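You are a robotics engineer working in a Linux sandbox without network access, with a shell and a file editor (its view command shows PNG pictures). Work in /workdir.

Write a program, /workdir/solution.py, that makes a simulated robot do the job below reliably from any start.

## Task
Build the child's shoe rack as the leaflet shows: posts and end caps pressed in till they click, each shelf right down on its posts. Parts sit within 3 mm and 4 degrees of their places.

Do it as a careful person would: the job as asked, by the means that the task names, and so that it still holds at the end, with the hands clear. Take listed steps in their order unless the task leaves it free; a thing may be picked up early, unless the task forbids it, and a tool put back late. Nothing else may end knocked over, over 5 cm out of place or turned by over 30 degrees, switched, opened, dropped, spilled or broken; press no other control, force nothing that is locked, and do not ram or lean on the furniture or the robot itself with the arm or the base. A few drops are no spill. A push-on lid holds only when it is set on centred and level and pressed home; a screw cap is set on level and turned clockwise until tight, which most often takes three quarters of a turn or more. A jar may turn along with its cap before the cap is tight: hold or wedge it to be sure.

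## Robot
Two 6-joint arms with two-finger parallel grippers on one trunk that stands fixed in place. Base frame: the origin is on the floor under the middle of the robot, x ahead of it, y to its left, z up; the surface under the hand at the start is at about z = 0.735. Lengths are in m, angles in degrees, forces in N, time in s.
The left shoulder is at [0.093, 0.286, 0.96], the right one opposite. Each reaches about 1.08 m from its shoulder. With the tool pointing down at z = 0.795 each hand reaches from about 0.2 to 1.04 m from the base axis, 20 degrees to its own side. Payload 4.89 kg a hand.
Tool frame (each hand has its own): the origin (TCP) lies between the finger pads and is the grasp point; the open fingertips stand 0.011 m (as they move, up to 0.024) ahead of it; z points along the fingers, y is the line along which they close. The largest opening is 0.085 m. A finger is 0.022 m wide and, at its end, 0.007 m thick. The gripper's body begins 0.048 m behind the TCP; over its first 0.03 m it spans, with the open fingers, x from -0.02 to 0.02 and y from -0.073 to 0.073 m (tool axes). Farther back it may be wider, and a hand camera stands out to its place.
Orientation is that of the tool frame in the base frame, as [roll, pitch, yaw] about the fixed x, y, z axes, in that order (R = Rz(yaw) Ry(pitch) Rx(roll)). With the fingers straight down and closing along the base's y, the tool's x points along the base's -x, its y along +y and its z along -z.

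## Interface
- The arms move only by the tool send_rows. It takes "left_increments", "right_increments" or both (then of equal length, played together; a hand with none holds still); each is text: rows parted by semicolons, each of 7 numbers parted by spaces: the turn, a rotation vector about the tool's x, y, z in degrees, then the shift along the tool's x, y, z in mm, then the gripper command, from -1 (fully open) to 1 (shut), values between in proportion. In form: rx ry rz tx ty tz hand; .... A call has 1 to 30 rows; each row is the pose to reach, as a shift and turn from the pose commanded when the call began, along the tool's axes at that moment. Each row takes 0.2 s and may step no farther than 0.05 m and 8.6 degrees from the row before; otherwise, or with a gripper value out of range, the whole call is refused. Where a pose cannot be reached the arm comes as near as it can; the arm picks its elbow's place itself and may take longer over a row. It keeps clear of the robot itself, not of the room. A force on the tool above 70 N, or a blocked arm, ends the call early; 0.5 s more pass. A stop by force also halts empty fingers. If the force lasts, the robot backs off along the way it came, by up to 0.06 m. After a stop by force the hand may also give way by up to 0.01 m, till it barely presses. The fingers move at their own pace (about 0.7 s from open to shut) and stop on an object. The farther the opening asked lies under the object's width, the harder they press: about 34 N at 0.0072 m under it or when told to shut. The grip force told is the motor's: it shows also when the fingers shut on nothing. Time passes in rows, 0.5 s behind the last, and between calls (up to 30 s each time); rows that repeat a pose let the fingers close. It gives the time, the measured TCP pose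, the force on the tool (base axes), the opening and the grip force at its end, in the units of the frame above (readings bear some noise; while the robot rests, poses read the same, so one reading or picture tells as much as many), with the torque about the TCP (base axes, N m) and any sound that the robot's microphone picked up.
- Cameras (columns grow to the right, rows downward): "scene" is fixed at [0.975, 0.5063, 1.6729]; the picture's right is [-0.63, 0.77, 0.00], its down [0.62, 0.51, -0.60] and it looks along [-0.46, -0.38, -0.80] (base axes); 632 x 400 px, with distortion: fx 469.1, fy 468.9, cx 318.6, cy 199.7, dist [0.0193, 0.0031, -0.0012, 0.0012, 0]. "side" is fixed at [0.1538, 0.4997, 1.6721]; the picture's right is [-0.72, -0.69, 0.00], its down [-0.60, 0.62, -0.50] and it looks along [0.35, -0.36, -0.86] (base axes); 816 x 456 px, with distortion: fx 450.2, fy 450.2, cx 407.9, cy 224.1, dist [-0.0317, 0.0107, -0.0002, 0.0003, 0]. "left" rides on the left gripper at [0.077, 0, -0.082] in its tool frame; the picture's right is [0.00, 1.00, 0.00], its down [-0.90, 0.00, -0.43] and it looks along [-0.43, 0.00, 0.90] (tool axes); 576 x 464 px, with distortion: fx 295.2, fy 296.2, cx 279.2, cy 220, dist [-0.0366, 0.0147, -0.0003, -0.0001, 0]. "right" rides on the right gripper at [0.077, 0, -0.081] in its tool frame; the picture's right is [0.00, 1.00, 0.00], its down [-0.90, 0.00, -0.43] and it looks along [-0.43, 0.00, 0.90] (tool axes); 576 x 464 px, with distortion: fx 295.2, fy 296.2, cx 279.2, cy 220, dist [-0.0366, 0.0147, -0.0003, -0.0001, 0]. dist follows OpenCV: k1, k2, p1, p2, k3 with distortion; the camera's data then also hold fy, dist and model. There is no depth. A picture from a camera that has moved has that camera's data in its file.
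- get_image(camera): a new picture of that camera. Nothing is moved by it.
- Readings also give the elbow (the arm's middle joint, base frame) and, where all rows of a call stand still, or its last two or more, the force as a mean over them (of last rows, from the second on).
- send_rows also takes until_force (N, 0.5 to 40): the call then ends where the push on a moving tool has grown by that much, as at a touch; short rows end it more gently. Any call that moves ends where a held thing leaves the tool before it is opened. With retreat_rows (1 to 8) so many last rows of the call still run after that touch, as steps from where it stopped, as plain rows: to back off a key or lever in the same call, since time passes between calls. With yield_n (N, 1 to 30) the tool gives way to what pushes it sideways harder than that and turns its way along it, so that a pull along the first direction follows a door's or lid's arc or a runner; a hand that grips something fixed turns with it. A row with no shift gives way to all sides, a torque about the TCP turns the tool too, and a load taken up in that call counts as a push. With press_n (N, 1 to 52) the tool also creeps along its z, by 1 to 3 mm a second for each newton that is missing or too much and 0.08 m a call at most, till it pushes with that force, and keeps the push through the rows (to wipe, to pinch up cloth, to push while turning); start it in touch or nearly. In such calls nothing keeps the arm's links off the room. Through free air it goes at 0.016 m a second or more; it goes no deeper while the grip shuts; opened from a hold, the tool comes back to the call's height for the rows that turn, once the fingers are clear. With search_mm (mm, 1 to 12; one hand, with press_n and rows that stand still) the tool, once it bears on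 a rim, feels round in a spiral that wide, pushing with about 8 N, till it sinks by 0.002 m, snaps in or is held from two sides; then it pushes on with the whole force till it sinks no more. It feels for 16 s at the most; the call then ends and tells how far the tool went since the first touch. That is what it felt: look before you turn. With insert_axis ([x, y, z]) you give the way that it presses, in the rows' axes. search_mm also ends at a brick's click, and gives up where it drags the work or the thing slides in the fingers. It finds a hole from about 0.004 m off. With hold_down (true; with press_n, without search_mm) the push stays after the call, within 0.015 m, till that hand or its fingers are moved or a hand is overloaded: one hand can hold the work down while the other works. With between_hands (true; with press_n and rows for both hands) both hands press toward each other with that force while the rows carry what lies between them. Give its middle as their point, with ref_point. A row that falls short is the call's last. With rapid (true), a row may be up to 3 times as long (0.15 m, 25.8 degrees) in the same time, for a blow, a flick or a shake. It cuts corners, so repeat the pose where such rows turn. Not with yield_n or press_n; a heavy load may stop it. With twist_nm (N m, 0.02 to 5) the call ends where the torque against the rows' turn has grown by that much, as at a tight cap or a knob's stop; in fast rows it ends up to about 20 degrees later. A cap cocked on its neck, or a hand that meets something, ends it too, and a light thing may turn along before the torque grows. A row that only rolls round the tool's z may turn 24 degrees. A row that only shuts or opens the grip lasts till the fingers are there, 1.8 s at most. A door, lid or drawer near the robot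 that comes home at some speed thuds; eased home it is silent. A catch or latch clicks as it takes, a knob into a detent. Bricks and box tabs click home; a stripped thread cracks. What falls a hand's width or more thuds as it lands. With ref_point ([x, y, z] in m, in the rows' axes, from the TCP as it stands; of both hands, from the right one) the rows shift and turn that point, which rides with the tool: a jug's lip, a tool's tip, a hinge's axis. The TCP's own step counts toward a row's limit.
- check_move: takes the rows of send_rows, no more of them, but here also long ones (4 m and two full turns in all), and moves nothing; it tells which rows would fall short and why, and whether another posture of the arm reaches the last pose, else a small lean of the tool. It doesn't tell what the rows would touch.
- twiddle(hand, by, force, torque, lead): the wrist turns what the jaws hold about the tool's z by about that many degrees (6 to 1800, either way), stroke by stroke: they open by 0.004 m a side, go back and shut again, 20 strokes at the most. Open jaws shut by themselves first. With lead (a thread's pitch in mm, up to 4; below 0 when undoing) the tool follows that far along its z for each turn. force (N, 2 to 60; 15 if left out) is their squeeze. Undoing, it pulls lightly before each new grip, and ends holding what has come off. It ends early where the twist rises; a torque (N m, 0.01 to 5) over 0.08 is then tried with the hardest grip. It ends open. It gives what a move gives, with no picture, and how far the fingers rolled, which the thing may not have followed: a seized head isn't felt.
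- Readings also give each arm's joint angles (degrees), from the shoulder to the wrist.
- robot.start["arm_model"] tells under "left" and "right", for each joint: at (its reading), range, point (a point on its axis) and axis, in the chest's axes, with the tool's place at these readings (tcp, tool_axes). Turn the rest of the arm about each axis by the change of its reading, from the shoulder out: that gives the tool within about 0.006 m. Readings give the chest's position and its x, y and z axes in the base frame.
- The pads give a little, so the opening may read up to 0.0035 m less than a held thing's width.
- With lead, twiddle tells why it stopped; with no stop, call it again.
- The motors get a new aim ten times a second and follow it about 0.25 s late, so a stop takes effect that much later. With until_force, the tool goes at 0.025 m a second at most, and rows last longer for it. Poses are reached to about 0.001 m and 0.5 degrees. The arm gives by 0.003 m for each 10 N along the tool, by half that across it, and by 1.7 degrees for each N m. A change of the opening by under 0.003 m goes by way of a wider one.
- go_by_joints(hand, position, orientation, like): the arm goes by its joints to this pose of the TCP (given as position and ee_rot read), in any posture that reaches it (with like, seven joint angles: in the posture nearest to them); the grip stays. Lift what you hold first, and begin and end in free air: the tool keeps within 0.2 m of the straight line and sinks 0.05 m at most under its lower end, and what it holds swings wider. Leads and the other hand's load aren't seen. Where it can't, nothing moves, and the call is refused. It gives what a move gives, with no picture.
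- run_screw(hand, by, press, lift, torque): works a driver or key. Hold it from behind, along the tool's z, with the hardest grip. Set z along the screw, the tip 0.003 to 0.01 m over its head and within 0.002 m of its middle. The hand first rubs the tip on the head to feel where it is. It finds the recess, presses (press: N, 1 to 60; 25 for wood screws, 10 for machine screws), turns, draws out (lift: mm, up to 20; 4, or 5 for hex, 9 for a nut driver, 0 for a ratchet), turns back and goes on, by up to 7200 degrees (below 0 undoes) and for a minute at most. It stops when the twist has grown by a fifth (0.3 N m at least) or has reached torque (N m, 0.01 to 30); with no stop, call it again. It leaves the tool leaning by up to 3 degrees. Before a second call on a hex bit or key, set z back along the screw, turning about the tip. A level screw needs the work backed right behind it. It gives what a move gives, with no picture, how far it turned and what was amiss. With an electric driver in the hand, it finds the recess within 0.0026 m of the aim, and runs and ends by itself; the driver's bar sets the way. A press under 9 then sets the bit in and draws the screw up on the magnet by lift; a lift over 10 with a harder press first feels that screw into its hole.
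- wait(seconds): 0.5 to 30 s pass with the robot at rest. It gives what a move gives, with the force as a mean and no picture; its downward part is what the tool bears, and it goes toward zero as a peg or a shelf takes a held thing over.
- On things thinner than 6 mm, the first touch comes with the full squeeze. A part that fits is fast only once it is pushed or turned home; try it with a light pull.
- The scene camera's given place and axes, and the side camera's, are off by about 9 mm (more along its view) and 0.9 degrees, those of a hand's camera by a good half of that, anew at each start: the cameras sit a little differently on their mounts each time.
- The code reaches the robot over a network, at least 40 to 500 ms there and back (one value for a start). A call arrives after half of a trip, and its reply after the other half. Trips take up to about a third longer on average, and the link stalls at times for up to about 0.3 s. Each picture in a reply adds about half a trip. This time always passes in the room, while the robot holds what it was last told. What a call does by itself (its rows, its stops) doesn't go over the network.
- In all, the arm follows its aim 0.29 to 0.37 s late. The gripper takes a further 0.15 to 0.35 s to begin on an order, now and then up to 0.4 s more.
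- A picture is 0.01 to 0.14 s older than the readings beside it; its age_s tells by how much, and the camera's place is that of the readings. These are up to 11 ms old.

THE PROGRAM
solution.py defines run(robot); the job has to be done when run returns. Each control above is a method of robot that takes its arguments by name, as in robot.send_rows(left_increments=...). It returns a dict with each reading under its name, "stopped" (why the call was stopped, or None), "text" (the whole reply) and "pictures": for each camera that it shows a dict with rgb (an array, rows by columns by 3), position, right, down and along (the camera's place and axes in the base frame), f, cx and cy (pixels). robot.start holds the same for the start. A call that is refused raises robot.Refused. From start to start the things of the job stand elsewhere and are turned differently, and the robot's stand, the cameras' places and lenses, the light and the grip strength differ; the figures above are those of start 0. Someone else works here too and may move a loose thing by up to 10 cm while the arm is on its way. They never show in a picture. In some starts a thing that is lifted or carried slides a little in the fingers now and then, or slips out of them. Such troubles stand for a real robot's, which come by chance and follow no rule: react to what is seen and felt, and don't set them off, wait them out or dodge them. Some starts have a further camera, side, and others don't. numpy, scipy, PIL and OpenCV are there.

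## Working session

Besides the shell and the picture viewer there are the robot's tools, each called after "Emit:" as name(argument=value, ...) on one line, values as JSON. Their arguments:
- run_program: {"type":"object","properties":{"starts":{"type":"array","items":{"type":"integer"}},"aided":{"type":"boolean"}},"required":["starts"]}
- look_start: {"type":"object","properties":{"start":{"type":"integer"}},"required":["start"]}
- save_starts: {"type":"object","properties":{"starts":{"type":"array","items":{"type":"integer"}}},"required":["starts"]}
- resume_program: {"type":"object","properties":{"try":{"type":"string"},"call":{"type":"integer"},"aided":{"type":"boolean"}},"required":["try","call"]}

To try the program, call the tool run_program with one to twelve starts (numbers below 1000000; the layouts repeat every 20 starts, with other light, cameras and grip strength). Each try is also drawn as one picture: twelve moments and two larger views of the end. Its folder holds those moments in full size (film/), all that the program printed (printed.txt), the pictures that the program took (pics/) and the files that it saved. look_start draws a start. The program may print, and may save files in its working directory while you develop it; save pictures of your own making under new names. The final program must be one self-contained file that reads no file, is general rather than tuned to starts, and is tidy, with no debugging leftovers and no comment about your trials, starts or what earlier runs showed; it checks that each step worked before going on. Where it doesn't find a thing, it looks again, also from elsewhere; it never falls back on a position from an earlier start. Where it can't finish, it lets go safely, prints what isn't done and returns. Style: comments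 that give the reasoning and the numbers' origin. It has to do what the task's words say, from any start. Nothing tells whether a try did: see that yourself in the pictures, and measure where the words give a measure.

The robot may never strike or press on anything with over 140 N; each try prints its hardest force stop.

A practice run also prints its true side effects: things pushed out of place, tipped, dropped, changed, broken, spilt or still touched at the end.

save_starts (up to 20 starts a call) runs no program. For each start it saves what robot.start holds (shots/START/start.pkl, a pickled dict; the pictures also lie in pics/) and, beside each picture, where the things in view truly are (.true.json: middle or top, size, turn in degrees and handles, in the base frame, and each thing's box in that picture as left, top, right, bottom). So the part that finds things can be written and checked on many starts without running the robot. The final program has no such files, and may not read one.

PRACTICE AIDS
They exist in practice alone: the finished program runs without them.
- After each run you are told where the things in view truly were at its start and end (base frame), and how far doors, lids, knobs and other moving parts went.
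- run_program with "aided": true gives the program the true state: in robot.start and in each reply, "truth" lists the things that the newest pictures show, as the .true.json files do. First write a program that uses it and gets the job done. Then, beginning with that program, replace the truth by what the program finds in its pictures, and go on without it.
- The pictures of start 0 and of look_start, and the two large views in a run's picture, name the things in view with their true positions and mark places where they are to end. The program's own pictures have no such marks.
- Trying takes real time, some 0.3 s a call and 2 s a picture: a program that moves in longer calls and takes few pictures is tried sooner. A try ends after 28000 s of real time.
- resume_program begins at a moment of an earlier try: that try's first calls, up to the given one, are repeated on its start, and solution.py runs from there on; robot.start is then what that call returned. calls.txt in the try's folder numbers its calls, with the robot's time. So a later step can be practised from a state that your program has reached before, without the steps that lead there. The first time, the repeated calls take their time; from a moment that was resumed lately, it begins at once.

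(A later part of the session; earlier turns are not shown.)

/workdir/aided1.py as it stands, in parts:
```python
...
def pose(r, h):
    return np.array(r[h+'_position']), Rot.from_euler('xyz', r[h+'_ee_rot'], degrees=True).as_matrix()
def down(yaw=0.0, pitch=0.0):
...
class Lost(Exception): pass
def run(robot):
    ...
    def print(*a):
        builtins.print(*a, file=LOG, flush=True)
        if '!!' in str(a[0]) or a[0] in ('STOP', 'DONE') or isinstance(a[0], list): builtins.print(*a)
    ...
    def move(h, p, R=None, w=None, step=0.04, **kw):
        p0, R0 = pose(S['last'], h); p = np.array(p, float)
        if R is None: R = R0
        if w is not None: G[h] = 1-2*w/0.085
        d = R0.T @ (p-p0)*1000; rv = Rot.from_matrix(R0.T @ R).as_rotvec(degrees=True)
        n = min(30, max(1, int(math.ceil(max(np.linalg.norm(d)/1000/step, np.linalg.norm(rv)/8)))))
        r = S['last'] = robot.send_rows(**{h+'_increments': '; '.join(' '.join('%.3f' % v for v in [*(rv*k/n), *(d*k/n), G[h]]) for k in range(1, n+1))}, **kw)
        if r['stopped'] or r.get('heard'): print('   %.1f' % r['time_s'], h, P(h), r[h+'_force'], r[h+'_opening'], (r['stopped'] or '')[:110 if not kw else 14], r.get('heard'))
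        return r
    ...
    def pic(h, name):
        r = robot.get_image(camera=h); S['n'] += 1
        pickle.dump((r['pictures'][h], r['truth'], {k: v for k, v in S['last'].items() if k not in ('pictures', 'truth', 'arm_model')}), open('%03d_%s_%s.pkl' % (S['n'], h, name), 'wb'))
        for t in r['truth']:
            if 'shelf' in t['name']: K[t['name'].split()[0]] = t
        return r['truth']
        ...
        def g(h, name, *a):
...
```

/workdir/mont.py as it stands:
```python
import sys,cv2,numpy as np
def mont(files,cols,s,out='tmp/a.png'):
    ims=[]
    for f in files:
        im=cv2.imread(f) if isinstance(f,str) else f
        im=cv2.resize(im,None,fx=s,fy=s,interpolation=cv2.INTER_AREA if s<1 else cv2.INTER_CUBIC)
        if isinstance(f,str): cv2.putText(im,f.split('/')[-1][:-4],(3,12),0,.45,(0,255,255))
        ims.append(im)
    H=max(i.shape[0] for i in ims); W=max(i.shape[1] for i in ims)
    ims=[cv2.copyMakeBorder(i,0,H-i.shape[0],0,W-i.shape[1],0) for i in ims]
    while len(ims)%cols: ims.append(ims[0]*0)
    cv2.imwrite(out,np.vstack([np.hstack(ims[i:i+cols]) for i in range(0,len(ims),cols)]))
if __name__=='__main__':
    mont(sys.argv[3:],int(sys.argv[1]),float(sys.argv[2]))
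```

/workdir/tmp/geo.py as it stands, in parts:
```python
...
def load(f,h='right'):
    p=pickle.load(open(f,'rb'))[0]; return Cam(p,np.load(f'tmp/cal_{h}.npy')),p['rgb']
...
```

View /workdir/tmp/a.png

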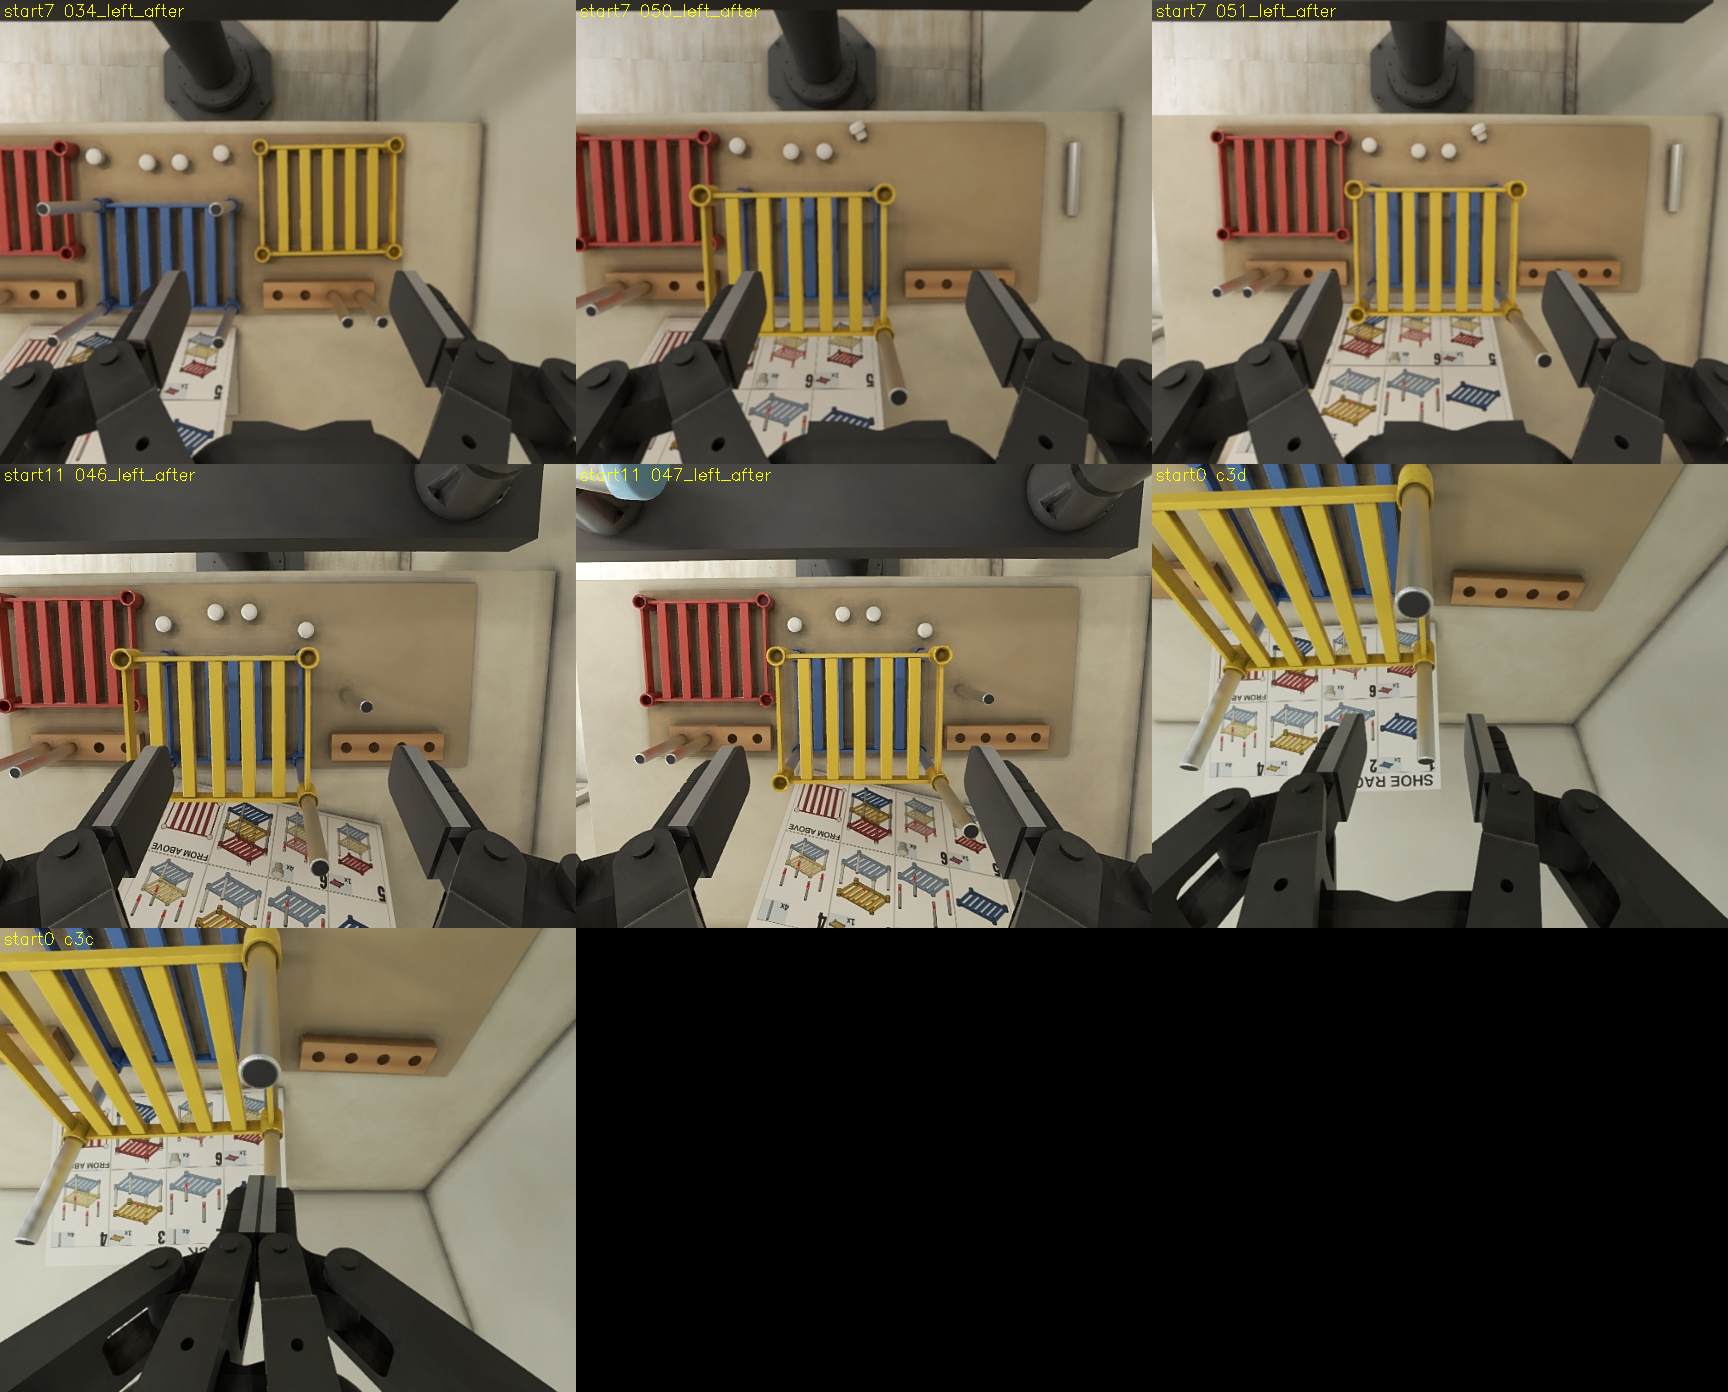

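```bash
cd /workdir && ls runs/012_start16/pics | head -5; cat runs/012_start16/pics/$(ls runs/012_start16/pics | grep json | head -6 | tail -1); echo; head -c 900 runs/012_start16/calls.txt; python3 - <<'E'
import pickle,numpy as np,cv2,glob
import sys; sys.path.insert(0,'/workdir')
from mont import mont
def crop(f,x,y,w,h):
    return pickle.load(open(glob.glob(f)[0],'rb'))[0]['rgb'][y:y+h,x:x+w,::-1].copy()
L=[crop('runs/012_start13/064*',450,210,126,120),crop('runs/012_start13/063*',400,160,126,120),crop('runs/012_start13/063*',230,140,126,120),crop('runs/012_start13/066*',220,200,126,120),
crop('runs/012_start13/066*',220,90,126,120),crop('runs/012_start16/050*',220,110,126,120),crop('runs/012_start16/050*',220,250,126,120),crop('runs/012_start16/047*',70,20,126,120)]
mont(L,4,3.5)
E
```

```text
000_left.json
000_left.png
000_right.json
000_right.png
000_scene.json
{"position": [0.4556, -0.0058, 1.0826], "right": [-0.0025, 1.0, 0.0034], "down": [0.996, 0.0021, 0.0896], "along": [0.0896, 0.0036, -0.996], "f": 295.2, "cx": 279.2, "cy": 220.0, "fy": 296.2, "dist": [-0.0366, 0.0147, -0.0003, -0.0001, 0], "model": "radial", "age_s": 0.055}
1 1.7 s send_rows
2 3.6 s send_rows
3 5.0 s send_rows
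4 6.7 s send_rows
5 7.0 s get_image
6 9.2 s send_rows
7 9.4 s get_image
8 12.2 s send_rows
9 12.4 s get_image
10 16.8 s send_rows
11 17.1 s get_image
12 19.7 s send_rows
13 19.9 s get_image
14 22.2 s send_rows
15 25.1 s send_rows
16 26.2 s send_rows
17 30.0 s send_rows
18 30.2 s get_image
19 32.4 s send_rows
20 32.7 s get_image
21 36.4 s send_rows
22 36.6 s get_image
23 41.1 s send_rows
24 41.3 s get_image
25 43.9 s send_rows
26 44.1 s get_image
27 46.3 s send_rows
28 49.0 s send_rows
29 51.3 s send_rows
30 53.6 s send_rows
31 53.9 s get_image
32 55.1 s send_rows
33 56.5 s send_rows
34 58.2 s send_rows
35 58.4 s get_image
36 59.9 s send_rows
37 60.1 s get_image
38 61.9 s send_rows
39 62.1 s get_image
40 63.4 s send_rows
41 64.5 s send_rows
42 65.6 s send_rows
43 65.9 s get_image
44 69.0 s send_rows
45 70.5 s send_rows
46 71.8 s send_r
```

View /workdir/tmp/a.png

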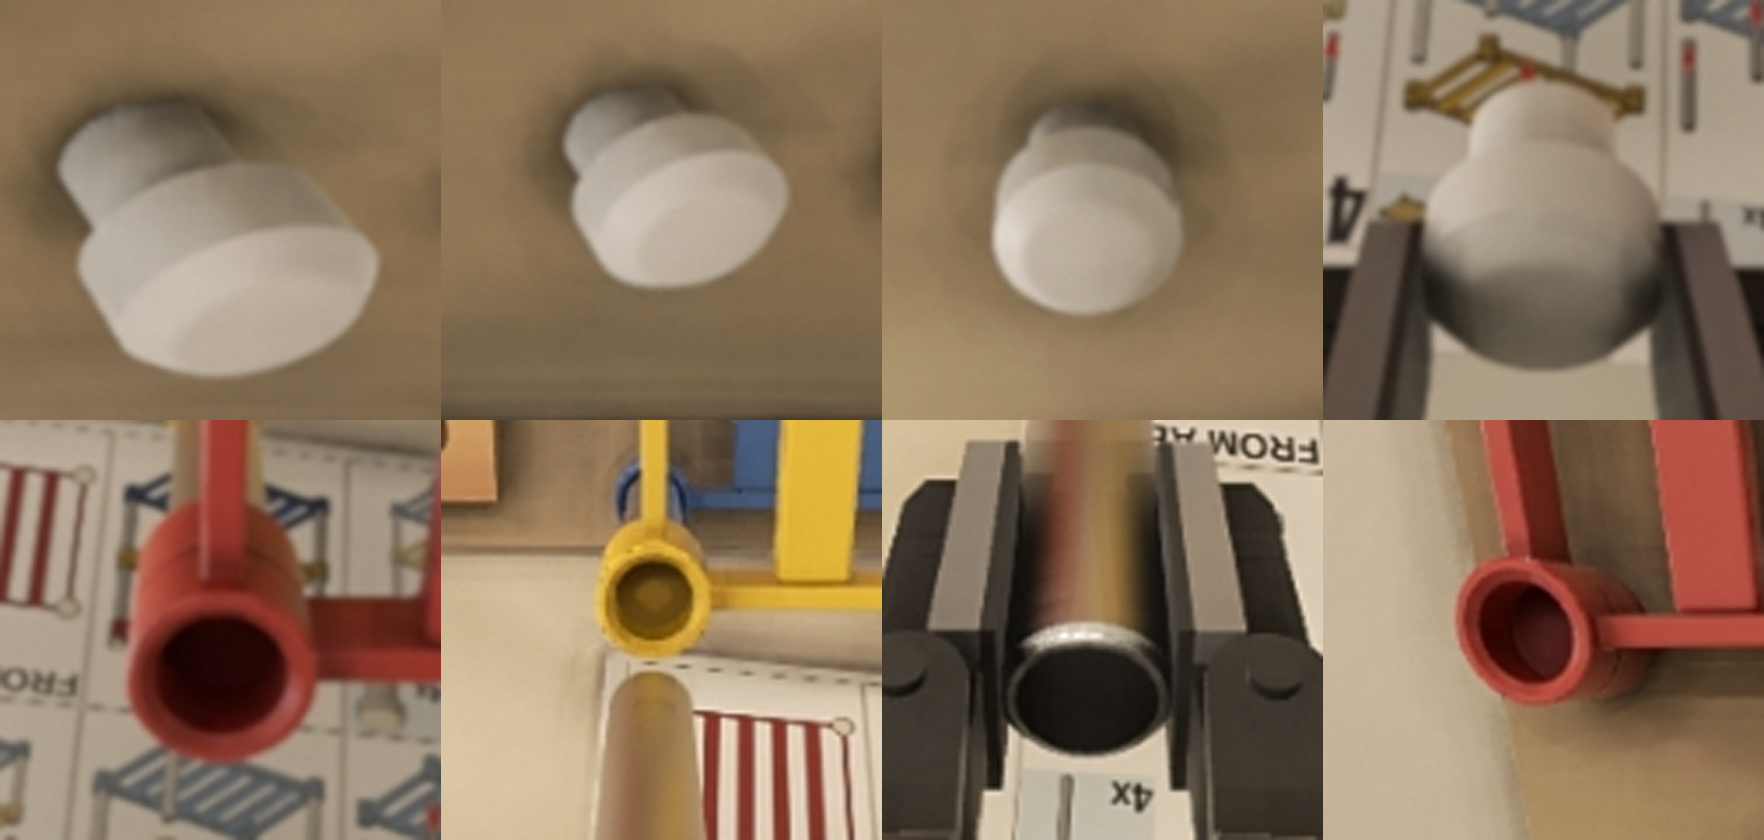

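```bash
mkdir -p /workdir/src && cd /workdir && cat > tmp/v0.py <<'E'
import numpy as np, cv2, pickle, glob
from scipy.spatial.transform import Rotation
from scipy.ndimage import map_coordinates
UP=np.array([0,0,1.])
def frame(p=(0,0,0),R=np.eye(3)):
    T=np.eye(4); T[:3,:3]=R; T[:3,3]=p; return T
def apply(T,X): return np.asarray(X)@T[:3,:3].T+T[:3,3]
def step(d): return frame(d[:3],cv2.Rodrigues(np.asarray(d[3:6],float))[0])
inv=np.linalg.inv
def rot(a,deg): return Rotation.from_euler(a,deg,degrees=True).as_matrix()
def ring(r,z,x=0.,y=0.):
    a=np.linspace(0,2*np.pi,32,endpoint=False); return np.stack([x+r*np.cos(a),y+r*np.sin(a),z+0*a],1)
def lathe(prof,x=0.,y=0.): return np.vstack([ring(r,z,x,y) for r,z in prof])
def bar(c,h,b):
    s=np.array([[i,j,k] for i in(-1,1) for j in(-1,1) for k in(-1,1)])
    return np.vstack([np.array(c)+s*(np.array(h)-b*(1-e)) for e in np.eye(3)])
SH=dict(sx=.096,sy=.121,r=.014,h=.018,pitch=.0407,sw=.009,sz=.00525,sh=.00525,sb=.0012,ew=.003,ez=.002,eh=.009,eb=.001,ww=.003,wz=.002,wh=.009,br=.0097,bz=.0155)
def shelf_parts(g):
    P=[bar((0,k*g['pitch'],g['sz']),(g['sx'],g['sw'],g['sh']),g['sb']) for k in range(-2,3)]
    for s in(-1,1):
        P+=[bar((s*g['sx'],0,g['ez']),(g['ew'],g['sy']-.011,g['eh']),g['eb']),bar((0,s*g['sy'],g['wz']),(g['sx']-.011,g['ww'],g['wh']),g['eb'])]
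        P+=[lathe([(g['r'],-g['h']),(g['r'],g['h'])],s*g['sx'],t*g['sy']) for t in(-1,1)]
    return P
def bore_parts(g): return [ring(g['br'],g['bz'],s*g['sx'],t*g['sy']) for s in(-1,1) for t in(-1,1)]
MIX=dict(blue=(-1,0,1),red=(1,-1,0),yellow=(-1,2,-1),white=(-1,0,1))
def hand_balls(w):
    y=w/2; z=-.0766+np.sqrt(.05715**2-(y-.0048)**2)
    a=np.arcsin(.0376/.05715)-np.arcsin((y-.0048)/.05715)
    knee=(.0306+.0315*np.cos(a)+.0038*np.sin(a),-.083+.0315*np.sin(a)-.0038*np.cos(a))
    links=[((y+.0035,z+.041),(y+.0035,z+.008),.0035,.011),((y+.008,z+.024),(y+.011,z+.002),.005,.008),((y+.010,z),(y+.026,z-.0065),.007,.0135),((y+.026,z-.0065),knee,.007,.0135),((y+.008,z),(.0127,-.0766),.007,.0195),(knee,(.0306,-.083),.007,.0135),((0.01,-.085),(.025,-.085),.015,.03)]
    B=[]
    for p,q,r,half in links:
        for u in np.linspace(p,q,int(np.hypot(*np.subtract(p,q))/r/1.2)+2):
            for x in np.linspace(r-half,half-r,int((half-r)/r*1.5)+2): B+=[(x,u[0],u[1],r),(x,-u[0],u[1],r)]
    return np.array(B)
class View:
    def __init__(s,pic,tool,w,corr=np.zeros(6)):
        s.K=np.array([[pic['f'],0,pic['cx']],[0,pic['fy'],pic['cy']],[0,0,1]]); s.size=pic['rgb'].shape[1::-1]
        m=cv2.initUndistortRectifyMap(s.K,np.array(pic['dist']),None,s.K,s.size,cv2.CV_32FC1)
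        s.rgb=cv2.remap(pic['rgb'],*m,cv2.INTER_CUBIC,borderMode=cv2.BORDER_REPLICATE)
        s.lin=cv2.GaussianBlur(s.rgb.astype(np.float32),(0,0),.6); s.log=np.log(s.lin+8)
        s.given=frame(pic['position'],Rotation.from_matrix(np.array([pic['right'],pic['down'],pic['along']]).T).as_matrix())
        s.tool=tool; s.set(corr)
        s.hidden=np.zeros(s.size[::-1],np.uint8); B=hand_balls(w); q=apply(s.eye@tool,B[:,:3])
        for c,u,r in zip(q,s.pixel(q),B[:,3]):
            if c[2]>.015: cv2.circle(s.hidden,(int(u[0]),int(u[1])),int(s.K[0,0]*r/c[2]+5),1,-1)
        s.hidden[:3]=s.hidden[-3:]=s.hidden[:,:3]=s.hidden[:,-3:]=1
    def set(s,c): s.pose=s.given@step(c); s.eye=inv(s.pose)
    def pixel(s,q): return (q@s.K.T)[...,:2]/np.maximum(q[...,2:],1e-3)
    def project(s,X): return s.pixel(apply(s.eye,X))
    def field(s,n):
        if n=='dark': return -s.log.max(2)
        return s.log@np.float32(MIX[n])
def at(im,u,order=1): return map_coordinates(im,[u[...,1],u[...,0]],order=order,mode='nearest')
def outline(view,M,parts,spacing=4):
    cover=view.hidden.copy(); out=[]; base=0
    for V in parts:
        q=apply(M,V)
        if q[:,2].min()>.01:
            u=view.pixel(q); a=cv2.convexHull(u.astype(np.float32),returnPoints=False)[:,0]; b=np.roll(a,-1)
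            cv2.fillConvexPoly(cover,np.int32(u[a]*16),1,shift=4)
            e=u[b]-u[a]; L=np.linalg.norm(e,axis=1)+1e-9; c=np.cumsum(L)
            d=np.linspace(0,c[-1],max(16,int(c[-1]/spacing)),endpoint=False); k=np.searchsorted(c,d,'right'); t=1-(c[k]-d)/L[k]
            za,zb=q[a[k],2],q[b[k],2]; t=t*za/(t*za+(1-t)*zb)
            out.append(np.c_[a[k]+base,b[k]+base,t,e[k,1]/L[k],-e[k,0]/L[k]])
        base+=len(V)
    if not out: return np.zeros((0,5))
    o=np.vstack(out); u=view.pixel(apply(M,pts(np.vstack(parts),o)))
    return o[(at(cover,u+2.5*o[:,3:],0)==0)&(at(cover,u+4*o[:,3:],0)==0)&(at(view.hidden,u,0)==0)]
def pts(V,o): return V[o[:,0].astype(int)]*(1-o[:,2:3])+V[o[:,1].astype(int)]*o[:,2:3]
def seek(view,u,n,name,reach,mode=0):
    s=np.arange(-reach-1.5,reach+1.6,.5); Q=u[:,None]+n[:,None]*s[:,None]
    P=np.stack([at(view.lin[...,c],Q) for c in range(3)],-1)
    L=np.log(P+8); D=np.gradient(P,axis=1)*2
    if name=='any': g=np.linalg.norm(np.gradient(L,axis=1)*2,axis=2)
    else: g=-np.gradient(-L.max(2) if name=='dark' else L@np.array(MIX[name]),axis=1)*2
    k=3+(g*np.exp(-.5*(s/reach/1.5)**2))[:,3:-3].argmax(1); i=np.arange(len(u))[:,None]; j=k[:,None]+np.arange(-3,4)
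    top=g[i[:,0],k]; ok=(top>=g[i,j].max(1)*.97)
    if mode: 
        d=P[i[:,0],k+3]-P[i[:,0],k-3]; w=np.einsum('ijc,ic->ij',D[i,j],d)
    else: w=g[i,j]
    w=np.maximum(w-.4*w.max(1,keepdims=True),0)+1e-9
    return (w*s[j]).sum(1)/w.sum(1),top*ok
def load(f,corr=np.zeros(6)):
    p,T,r=pickle.load(open(f,'rb')); h='left' if '_left_' in f else 'right'
    v=View(p,frame(r[h+'_position'],rot('xyz',r[h+'_ee_rot'])),max(r[h+'_opening'],0),corr); v.truth=T; v.h=h; v.f=f; v.w=r[h+'_opening']; return v
def tpose(t): return frame(t['centre'],rot('z',(t['yaw']+180)%180-90))
E
cat > tmp/t1.py <<'E'
import sys; sys.path[:0]=['/workdir','/workdir/tmp']
from v0 import *; from mont import mont
L=[]
for f in ['runs/012_start13/001*','runs/012_start13/034*','runs/012_start13/063*','runs/005_start0/c3c.pkl','runs/012_start16/050*','runs/012_start7/003*']:
    v=load(glob.glob(f)[0]) if '005' not in f else None
    if v is None:
        p,T,r=pickle.load(open(f,'rb')); h='left'; v=View(p,frame(r[h+'_position'],rot('xyz',r[h+'_ee_rot'])),0); v.truth=T
    im=v.rgb[:,:,::-1].copy(); cv2.drawContours(im,cv2.findContours(v.hidden,cv2.RETR_LIST,1)[0],-1,(0,255,0),1)
    for t in v.truth:
        if 'shelf' in t['name']:
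            P=shelf_parts(SH); M=v.eye@tpose(t); o=outline(v,M,P); u=v.pixel(apply(M,pts(np.vstack(P),o)))
            for a in u: im[int(a[1]+.5),int(a[0]+.5)]=255
    L.append(im)
mont(L,3,1)
E
python3 tmp/t1.py
```

```text
(no output)
```

View /workdir/tmp/a.png

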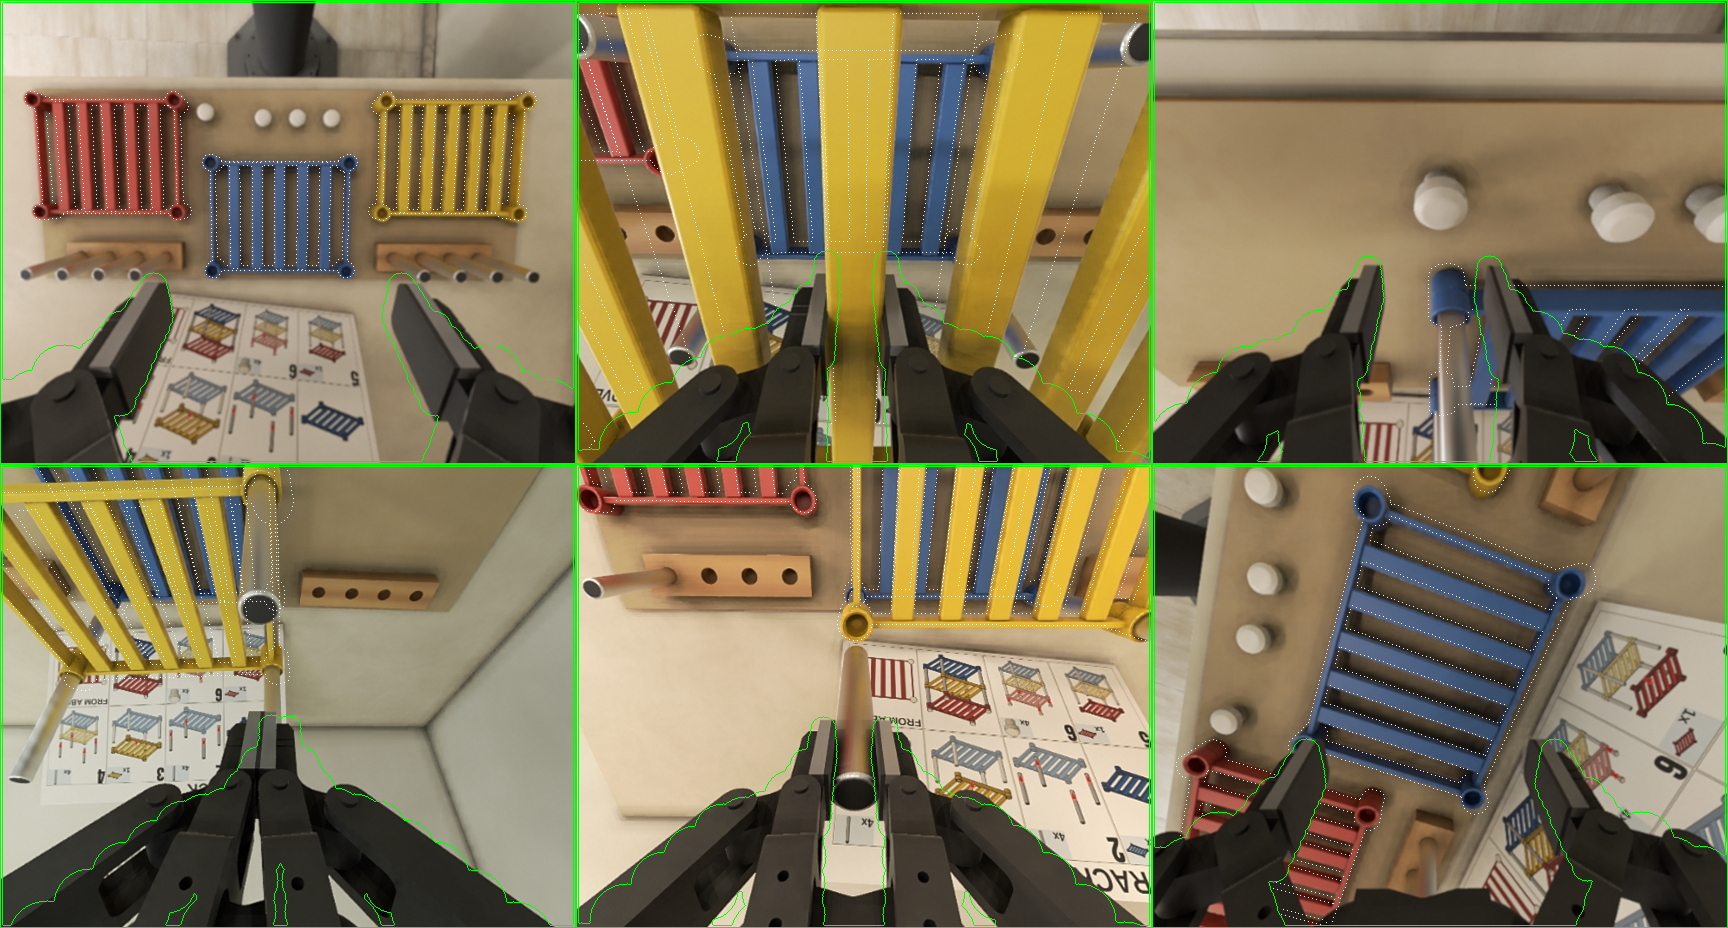

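```bash
cd /workdir && cat > tmp/t2.py <<'E'
import sys,time; sys.path[:0]=['/workdir','/workdir/tmp']
from v0 import *
def gn(res,x,sigma,x0,soft,it=3):
    for _ in range(it):
        r=res(x); J=np.stack([(res(x+e*1e-5)-r)/1e-5 for e in np.eye(len(x))],1)
        w=1/(1+(r/soft)**2)
        x=x-np.linalg.solve(J.T@(J*w[:,None])+np.diag(sigma**-2.),J.T@(w*r)+(x-x0)/sigma**2)
    return x,res(x)
KEYS=['sx','sy','r','h','pitch','sw','sz','sh','ew','ez','eh','ww','wz','wh','br','bz']
def cal(run,h,mode,geo=False,bores=True,G=SH):
    V=[load(f) for f in sorted(glob.glob(f'{run}/*_{h}_survey.pkl')+glob.glob(f'{run}/*_{h}_cal.pkl'))]
    T={t['name'].split()[0]:tpose(t) for v in V for t in v.truth if 'shelf' in t['name']}; N=['blue','red','yellow']
    def g(x): return {**G,**{k:G[k]+d for k,d in zip(KEYS,x[16:])}}
    def place(x,v,i): return inv(v.given@step(x[:6]))@T[N[i]]@step([x[7+3*i],x[8+3*i],x[6],0,0,x[9+3*i]])
    x0=np.zeros(16+len(KEYS)*geo); x=x0.copy(); sig=np.r_[[.005]*3,[.01]*3,.003,[.01,.01,.03]*3,[.002]*len(KEYS)*geo]
    for reach in(8,5,3,2):
        E=[]
        for v in V:
            for i in range(3):
                M=place(x,v,i)
                for j,(fn,name) in enumerate([(shelf_parts,N[i]),(bore_parts,'dark')]):
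                    if j and (reach>3 or not bores): continue
                    P=fn(g(x)); o=outline(v,M,P,5); q=apply(M,pts(np.vstack(P),o)); u=v.pixel(q)
                    if not len(o): continue
                    d,s=seek(v,u,o[:,3:],name,reach,mode); ok=s>.04
                    if j: ok&=-(q@M[:3,2])/np.linalg.norm(q,axis=1)>.75
                    E.append((v,i,j,o[ok],(u+d[:,None]*o[:,3:])[ok]))
        def res(x):
            W=[np.vstack(shelf_parts(g(x))),np.vstack(bore_parts(g(x)))]
            return np.concatenate([np.sum((v.pixel(apply(place(x,v,i),pts(W[j],o)))-u)*o[:,3:],1) for v,i,j,o,u in E])
        x,r=gn(res,x,sig,x0,reach/4,2)
    J=np.concatenate([[j]*len(o) for v,i,j,o,u in E])
    return x,r,J
if __name__=='__main__':
  np.set_printoptions(linewidth=200,suppress=True,precision=2)
  for mode in(0,1):
    A=[]
    for run in['runs/012_start%d'%k for k in(3,8,9,13,16)]:
        for h in('right','left'):
            t=time.time(); x,r,J=cal(run,h,mode,True); A.append(x[16:])
            print(mode,run[-2:],h[0],x[:3]*1e3,np.degrees(x[3:6]),'z %.2f'%(x[6]*1e3),x[7:9]*1e3,'mad',np.round([np.median(abs(r[J==j]))*1.48 for j in(0,1)],2),len(r),'%.1fs'%(time.time()-t))
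    print({k:'%.2f+-%.2f'%((SH[k]+m)*1e3,s*1e3) for k,m,s in zip(KEYS,np.mean(A,0),np.std(A,0))})
E
python3 tmp/t2.py
```

```text
0 t3 r [ 3.    2.58 -1.1 ] [-0.37 -0.52  0.41] z 1.84 [ 0.98 -0.59] mad [0.46 0.41] 5272 0.9s
0 t3 l [-1.65 -4.41  6.14] [-0.02  0.13  0.12] z -2.14 [-0.01 -0.59] mad [0.39 0.42] 5178 0.9s
0 t8 r [-0.17  0.47 -2.66] [0.72 0.1  0.47] z 0.31 [-0.48 -0.9 ] mad [0.43 0.37] 5420 0.8s
0 t8 l [-3.07  2.92 -1.22] [0.08 0.34 0.57] z 2.26 [-0.18  0.51] mad [0.48 0.46] 5196 0.8s
0 t9 r [0.05 4.52 0.33] [-0.06  0.39  0.01] z -0.21 [ 0.57 -0.57] mad [0.44 0.38] 5268 0.8s
0 t9 l [-3.58 -1.58 -2.06] [-0.42 -0.28  0.13] z 0.45 [-0.22  0.02] mad [0.45 0.51] 5231 0.8s
0 13 r [-2.09 -1.23  3.96] [ 0.17  0.29 -0.17] z -0.61 [-0.01  0.34] mad [0.48 0.53] 5134 0.8s
0 13 l [-1.04 -5.66  4.51] [ 0.01  0.38 -0.63] z -1.86 [ 0.22 -0.6 ] mad [0.44 0.4 ] 5198 0.8s
0 16 r [ 0.97  0.35 -9.7 ] [ 0.14 -0.25 -0.21] z 0.85 [-0.55  0.29] mad [0.43 0.42] 5349 0.8s
0 16 l [-0.32  0.63 -7.16] [-0.48  0.39 -0.85] z 2.23 [0.1  0.41] mad [0.47 0.44] 5218 0.7s
{'sx': '96.04+-0.17', 'sy': '121.41+-0.27', 'r': '13.75+-0.07', 'h': '15.60+-1.15', 'pitch': '41.06+-0.14', 'sw': '9.21+-0.15', 'sz': '6.60+-0.83', 'sh': '6.27+-0.63', 'ew': '3.80+-0.20', 'ez': '4.41+-1.20', 'eh': '7.03+-0.46', 'ww': '2.82+-0.20', 'wz': '3.43+-1.09', 'wh': '10.01+-0.57', 'br': '9.40+-0.12', 'bz': '15.49+-1.18'}
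1 t3 r [ 3.01  2.   -1.34] [-0.45 -0.52  0.33] z 1.09 [ 0.79 -0.71] mad [0.29 0.31] 5201 0.7s
1 t3 l [-1.57 -4.02  5.91] [0.02 0.12 0.01] z -2.35 [-0.11 -0.69] mad [0.31 0.32] 5174 0.7s
1 t8 r [-0.12  0.09 -2.32] [0.67 0.09 0.31] z -1.19 [-0.65 -1.01] mad [0.26 0.23] 5320 0.7s
1 t8 l [-3.04  2.19 -1.26] [-0.    0.35  0.33] z 0.98 [-0.45  0.42] mad [0.31 0.36] 5179 0.8s
1 t9 r [0.03 3.98 0.38] [-0.13  0.39 -0.19] z -1.00 [ 0.39 -0.69] mad [0.29 0.25] 5253 0.8s
1 t9 l [-3.63 -1.86 -2.17] [-0.47 -0.27 -0.08] z -0.31 [-0.41 -0.09] mad [0.33 0.4 ] 5228 0.8s
1 13 r [-2.22 -1.28  3.28] [ 0.16  0.31 -0.29] z -1.14 [-0.13  0.29] mad [0.34 0.41] 5086 0.8s
1 13 l [-1.16 -4.76  4.61] [ 0.12  0.41 -0.71] z -1.67 [ 0.27 -0.69] mad [0.32 0.33] 5190 0.8s
1 16 r [ 1.01  0.23 -9.84] [ 0.12 -0.25 -0.29] z 0.39 [-0.72  0.21] mad [0.27 0.25] 5334 0.8s
1 16 l [-0.24  0.3  -7.65] [-0.52  0.39 -1.06] z 1.49 [-0.07  0.33] mad [0.29 0.29] 5191 0.8s
{'sx': '96.15+-0.13', 'sy': '121.34+-0.17', 'r': '13.72+-0.05', 'h': '16.56+-1.15', 'pitch': '41.12+-0.05', 'sw': '8.88+-0.09', 'sz': '7.34+-1.29', 'sh': '5.88+-0.11', 'ew': '3.00+-0.10', 'ez': '4.55+-1.13', 'eh': '9.27+-0.25', 'ww': '2.78+-0.06', 'wz': '4.18+-1.21', 'wh': '10.10+-0.15', 'br': '9.80+-0.09', 'bz': '16.26+-1.23'}
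```

```bash
cd /workdir && cat > tmp/t3.py <<'E'
import sys,time; sys.path[:0]=['/workdir','/workdir/tmp']
import v0
from v0 import *; from t2 import gn
def shelf_parts(g):
    P=[bar((0,k*g['pitch'],g['sz']),(g['sx'],g['sw'],g['sh']),g['sb']) for k in range(-2,3)]
    for s in(-1,1):
        P+=[bar((s*g['sx'],0,g['ez']),(g['ew'],g['sy']-.011,g['eh']),g['eb']),bar((0,s*g['sy'],g['wz']),(g['sx']-.011,g['ww'],g['wh']),g['eb'])]
        P+=[lathe([(g['r']-g['c'],-g['h']),(g['r'],g['c']-g['h']),(g['r'],g['h']-g['c']),(g['r']-g['c'],g['h'])],s*g['sx'],t*g['sy']) for t in(-1,1)]
    return P
G=dict(SH,pitch=.041,sz=.0065,sh=.006,ez=.0035,eh=.0097,wz=.0035,wh=.0097,c=.001,br=.0098)
KEYS=['sy','r','h','pitch','sw','sz','sh','sb','ew','ez','eh','ww','wz','wh','br','bz']
np.set_printoptions(linewidth=200,suppress=True,precision=2)
from t2 import cal
C={}
for run in sorted(glob.glob('runs/012*'))+sorted(glob.glob('runs/006*')):
    for h in('right','left'):
        try: C[run,h]=cal(run,h,1,False,True,G)[0][:6]
        except Exception as e: print(run,h,e)
pickle.dump(C,open('tmp/cals.pkl','wb'))
A=[]
for run in['runs/012_start%d'%k for k in(3,8,9,10,12,13,14,15,17)]:
    I=[]
    for pat,n in[('*yellow_over','yellow'),('*red_over','red'),('*yellow_hover','yellow'),('*yellow_set','yellow'),('*red_set','red'),('*end_hover','red'),('00[3-5]*_cal','blue'),('01[49]*steel_hover','blue'),('0[45]*steel_hover','yellow')]:
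        for f in sorted(glob.glob(f'{run}/{pat}.pkl'))[:3]:
            v=load(f,C[run,'left' if '_left_' in f else 'right']); t=[t for t in v.truth if n in t['name']]
            if t: I.append((v,n,tpose(t[0])))
    def g(x): return {**G,**{k:G[k]+d for k,d in zip(KEYS,x)}}
    xs=[np.zeros(6) for _ in I]; y=np.zeros(len(KEYS))
    for reach in(6,4,3,2,2):
        H=np.diag([.002**-2]*len(y)); b=y/.002**2; R=[]; keep=[]
        for i,(v,n,T) in enumerate(I):
            M=v.eye@T@step(xs[i]); E=[]
            for j,(fn,name) in enumerate([(shelf_parts,n),(bore_parts,'dark')]):
                P=fn(g(y)); o=outline(v,M,P,4); q=apply(M,pts(np.vstack(P),o)); u=v.pixel(q)
                if not len(o): continue
                d,s=seek(v,u,o[:,3:],name,reach,1); ok=s>.04
                if j: ok&=-(q@M[:3,2])/np.linalg.norm(q,axis=1)>.72
                E.append((j,o[ok],(u+d[:,None]*o[:,3:])[ok]))
            def res(z):
                W=[np.vstack(shelf_parts(g(z[6:]))),np.vstack(bore_parts(g(z[6:])))]
                return np.concatenate([np.sum((v.pixel(apply(v.eye@T@step(z[:6]),pts(W[j],o)))-u)*o[:,3:],1) for j,o,u in E])
            z=np.r_[xs[i],y]; r=res(z); J=np.stack([(res(z+e*1e-5)-r)/1e-5 for e in np.eye(len(z))],1); w=1/(1+(r/(reach/4))**2)
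            Hh=J.T@(J*w[:,None]); bb=J.T@(w*r); Hh[:6,:6]+=np.diag(np.array([.003]*3+[.01]*3)**-2); Ai=np.linalg.inv(Hh[:6,:6])
            H+=Hh[6:,6:]-Hh[6:,:6]@Ai@Hh[:6,6:]; b+=bb[6:]-Hh[6:,:6]@Ai@bb[:6]; keep.append((Ai,Hh[:6,6:],bb[:6])); R.append(np.median(abs(r))*1.48)
        dy=-np.linalg.solve(H,b)*(reach<5); y+=dy
        for i,(Ai,Hc,bb) in enumerate(keep): xs[i]-=Ai@(bb+Hc@dy)
    A.append(y); print(run,'mad',np.mean(R).round(2),'dz',np.array(xs)[:,2][:12]*1e3)
print({k:'%.2f+-%.2f'%((G[k]+m)*1e3,s*1e3) for k,m,s in zip(KEYS,np.mean(A,0),np.std(A,0))})
E
python3 tmp/t3.py
```

```text
runs/012_start3 mad 0.31 dz [1.02 1.19 0.93 1.66 1.36 1.19 1.47 1.72 1.31 1.1  1.94 1.81]
runs/012_start8 mad 0.29 dz [0.88 0.07 0.95 1.36 0.57 0.61 0.42 0.68 0.29 0.16 0.3  0.05]
runs/012_start9 mad 0.28 dz [ 0.73 -0.67  0.86  1.05 -0.16 -0.26 -0.77  0.41 -0.22 -0.51 -0.43 -0.75]
runs/012_start10 mad 0.69 dz [ 0.28 -0.79  0.88  0.79  0.52  0.35 -2.46  6.04  0.45  3.93  4.89  2.73]
runs/012_start12 mad 0.33 dz [ 1.13 -0.26  1.36  1.47 -0.    0.45  0.03  1.12  0.54  0.15  0.08  0.33]
runs/012_start13 mad 0.38 dz [ 1.08 -0.82  1.19  1.27 -1.03 -0.28 -0.9   0.11 -0.05 -0.48 -0.58 -0.94]
runs/012_start14 mad 0.27 dz [ 1.04  0.01 -0.26  1.26  1.31  0.04  0.55  0.19  1.1  -0.06  0.24  0.09]
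runs/012_start15 mad 0.35 dz [-1.22  0.91  0.9   0.35  0.58  0.84  0.38  1.25  0.93  0.92  0.79  0.39]
runs/012_start17 mad 0.26 dz [0.17 0.64 0.22 0.31 0.37 0.67 0.68 0.4  0.73 0.66 0.7  0.56]
{'sy': '120.97+-0.02', 'r': '13.80+-0.02', 'h': '18.42+-0.11', 'pitch': '40.99+-0.02', 'sw': '8.85+-0.06', 'sz': '6.61+-0.09', 'sh': '5.06+-0.29', 'sb': '0.94+-0.29', 'ew': '2.85+-0.06', 'ez': '3.67+-0.08', 'eh': '9.60+-0.13', 'ww': '2.92+-0.05', 'wz': '3.63+-0.09', 'wh': '9.58+-0.09', 'br': '9.81+-0.04', 'bz': '15.78+-0.07'}
```

```bash
cd /workdir && cat > tmp/t4.py <<'E'
import sys,time; sys.path[:0]=['/workdir','/workdir/tmp']
from v0 import *
np.set_printoptions(linewidth=200,suppress=True,precision=2)
C=pickle.load(open('tmp/cals.pkl','rb'))
def capp(g): return [lathe([(g['rs']-.001,-.0155),(g['rs'],-.0145),(g['rs'],g['z0'])]),lathe([(g['rh'],g['z0']),(g['rh'],g['z1']),(g['rt'],g['z2'])])]
def disc(g): return [ring(g['r'],.07)]
def go(fn,G,KEYS,name,kind,pats,zs):
  A=[]
  for run in['runs/012_start%d'%k for k in(3,8,9,12,13,14,15,17)]:
    I=[]
    for pat in pats:
        for f in sorted(glob.glob(f'{run}/{pat}.pkl')):
            v=load(f,C[run,'left' if '_left_' in f else 'right'])
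            for t in v.truth:
                if kind in t['name'] and abs(t['centre'][2]-zs[0])<.002 and np.linalg.norm(t['centre']-v.pose[:3,3])<.3: I.append((v,frame([*t['centre'][:2],zs[1]])))
    def g(x): return {**G,**{k:G[k]+d for k,d in zip(KEYS,x)}}
    xs=[np.zeros(3) for _ in I]; y=np.zeros(len(KEYS))
    for reach in(6,4,3,2,2):
        H=np.diag([.002**-2]*len(y)); b=y/.002**2; R=[]; keep=[]
        for i,(v,T) in enumerate(I):
            M=v.eye@T@frame(xs[i]); P=fn(g(y)); o=outline(v,M,P,3)
            if len(o)<12: keep.append(None); continue
            u=v.pixel(apply(M,pts(np.vstack(P),o))); d,s=seek(v,u,o[:,3:],name,reach,1); ok=s>.02; u=(u+d[:,None]*o[:,3:])[ok]; o=o[ok]
            if len(o)<12: keep.append(None); continue
            def res(z): return np.sum((v.pixel(apply(v.eye@T@frame(z[:3]),pts(np.vstack(fn(g(z[3:]))),o)))-u)*o[:,3:],1)
            z=np.r_[xs[i],y]; r=res(z); J=np.stack([(res(z+e*1e-5)-r)/1e-5 for e in np.eye(len(z))],1); w=1/(1+(r/(reach/4))**2)
            Hh=J.T@(J*w[:,None]); bb=J.T@(w*r); Pr=np.array([.002,.002,.0002])**-2; Hh[:3,:3]+=np.diag(Pr); bb[:3]+=Pr*xs[i]; Ai=np.linalg.inv(Hh[:3,:3])
            H+=Hh[3:,3:]-Hh[3:,:3]@Ai@Hh[:3,3:]; b+=bb[3:]-Hh[3:,:3]@Ai@bb[:3]; keep.append((Ai,Hh[:3,3:],bb[:3])); R.append(np.median(abs(r))*1.48)
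        dy=-np.linalg.solve(H,b)*(reach<5); y+=dy
        for i,k in enumerate(keep):
            if k: xs[i]-=k[0]@(k[2]+k[1]@dy)
    X=np.array([x for x,k in zip(xs,keep) if k])*1e3
    A.append(y); print(run,len(R),'mad',np.mean(R).round(2),'mean',X.mean(0),'sd',X.std(0))
  print({k:'%.2f+-%.2f'%((G[k]+m)*1e3,s*1e3) for k,m,s in zip(KEYS,np.mean(A,0),np.std(A,0))})
G=dict(rs=.0095,z0=0,rh=.014,z1=.011,rt=.009,z2=.0155)
go(capp,G,list(G),'white','cap',['*cal','*end_over','*end_grip'],(.758,.7585))
go(disc,dict(r=.0077),['r'],'dark','steel',['*steel_over','*cal'],(.817,.817))
E
python3 tmp/t4.py
```

```text
runs/012_start3 19 mad 0.26 mean [ 1.05 -0.05  0.02] sd [0.88 1.07 0.07]
runs/012_start8 21 mad 0.23 mean [-0.29 -0.27  0.  ] sd [0.53 0.47 0.04]
runs/012_start9 22 mad 0.26 mean [ 0.41 -0.26  0.  ] sd [0.43 0.5  0.04]
runs/012_start12 22 mad 0.31 mean [ 0.26 -0.17  0.01] sd [0.64 0.52 0.07]
runs/012_start13 19 mad 0.3 mean [ 0.21 -0.09  0.  ] sd [0.84 0.67 0.11]
runs/012_start14 20 mad 0.24 mean [0.73 0.61 0.01] sd [0.73 0.77 0.05]
runs/012_start15 20 mad 0.23 mean [1.41 0.13 0.02] sd [0.78 0.79 0.03]
runs/012_start17 21 mad 0.23 mean [-0.27  0.48  0.01] sd [0.76 0.74 0.05]
{'rs': '9.64+-0.04', 'z0': '0.37+-0.09', 'rh': '14.11+-0.05', 'z1': '10.27+-0.10', 'rt': '10.18+-0.17', 'z2': '14.07+-0.13'}
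runs/012_start3 18 mad 0.29 mean [ 0.67 -0.22  0.01] sd [0.6  0.67 0.01]
runs/012_start8 18 mad 0.24 mean [-0.11  0.1   0.  ] sd [0.54 0.89 0.01]
runs/012_start9 18 mad 0.25 mean [0.4  0.05 0.  ] sd [0.29 0.32 0.02]
runs/012_start12 18 mad 0.19 mean [0.71 0.21 0.01] sd [0.26 0.47 0.01]
runs/012_start13 18 mad 0.41 mean [0.14 0.52 0.  ] sd [0.7  0.59 0.04]
runs/012_start14 18 mad 0.25 mean [0.61 0.71 0.  ] sd [0.29 0.41 0.02]
runs/012_start15 18 mad 0.32 mean [ 0.85 -0.05  0.01] sd [0.24 0.33 0.02]
runs/012_start17 18 mad 0.28 mean [0.09 0.28 0.  ] sd [0.38 0.25 0.01]
{'r': '7.81+-0.03'}
```

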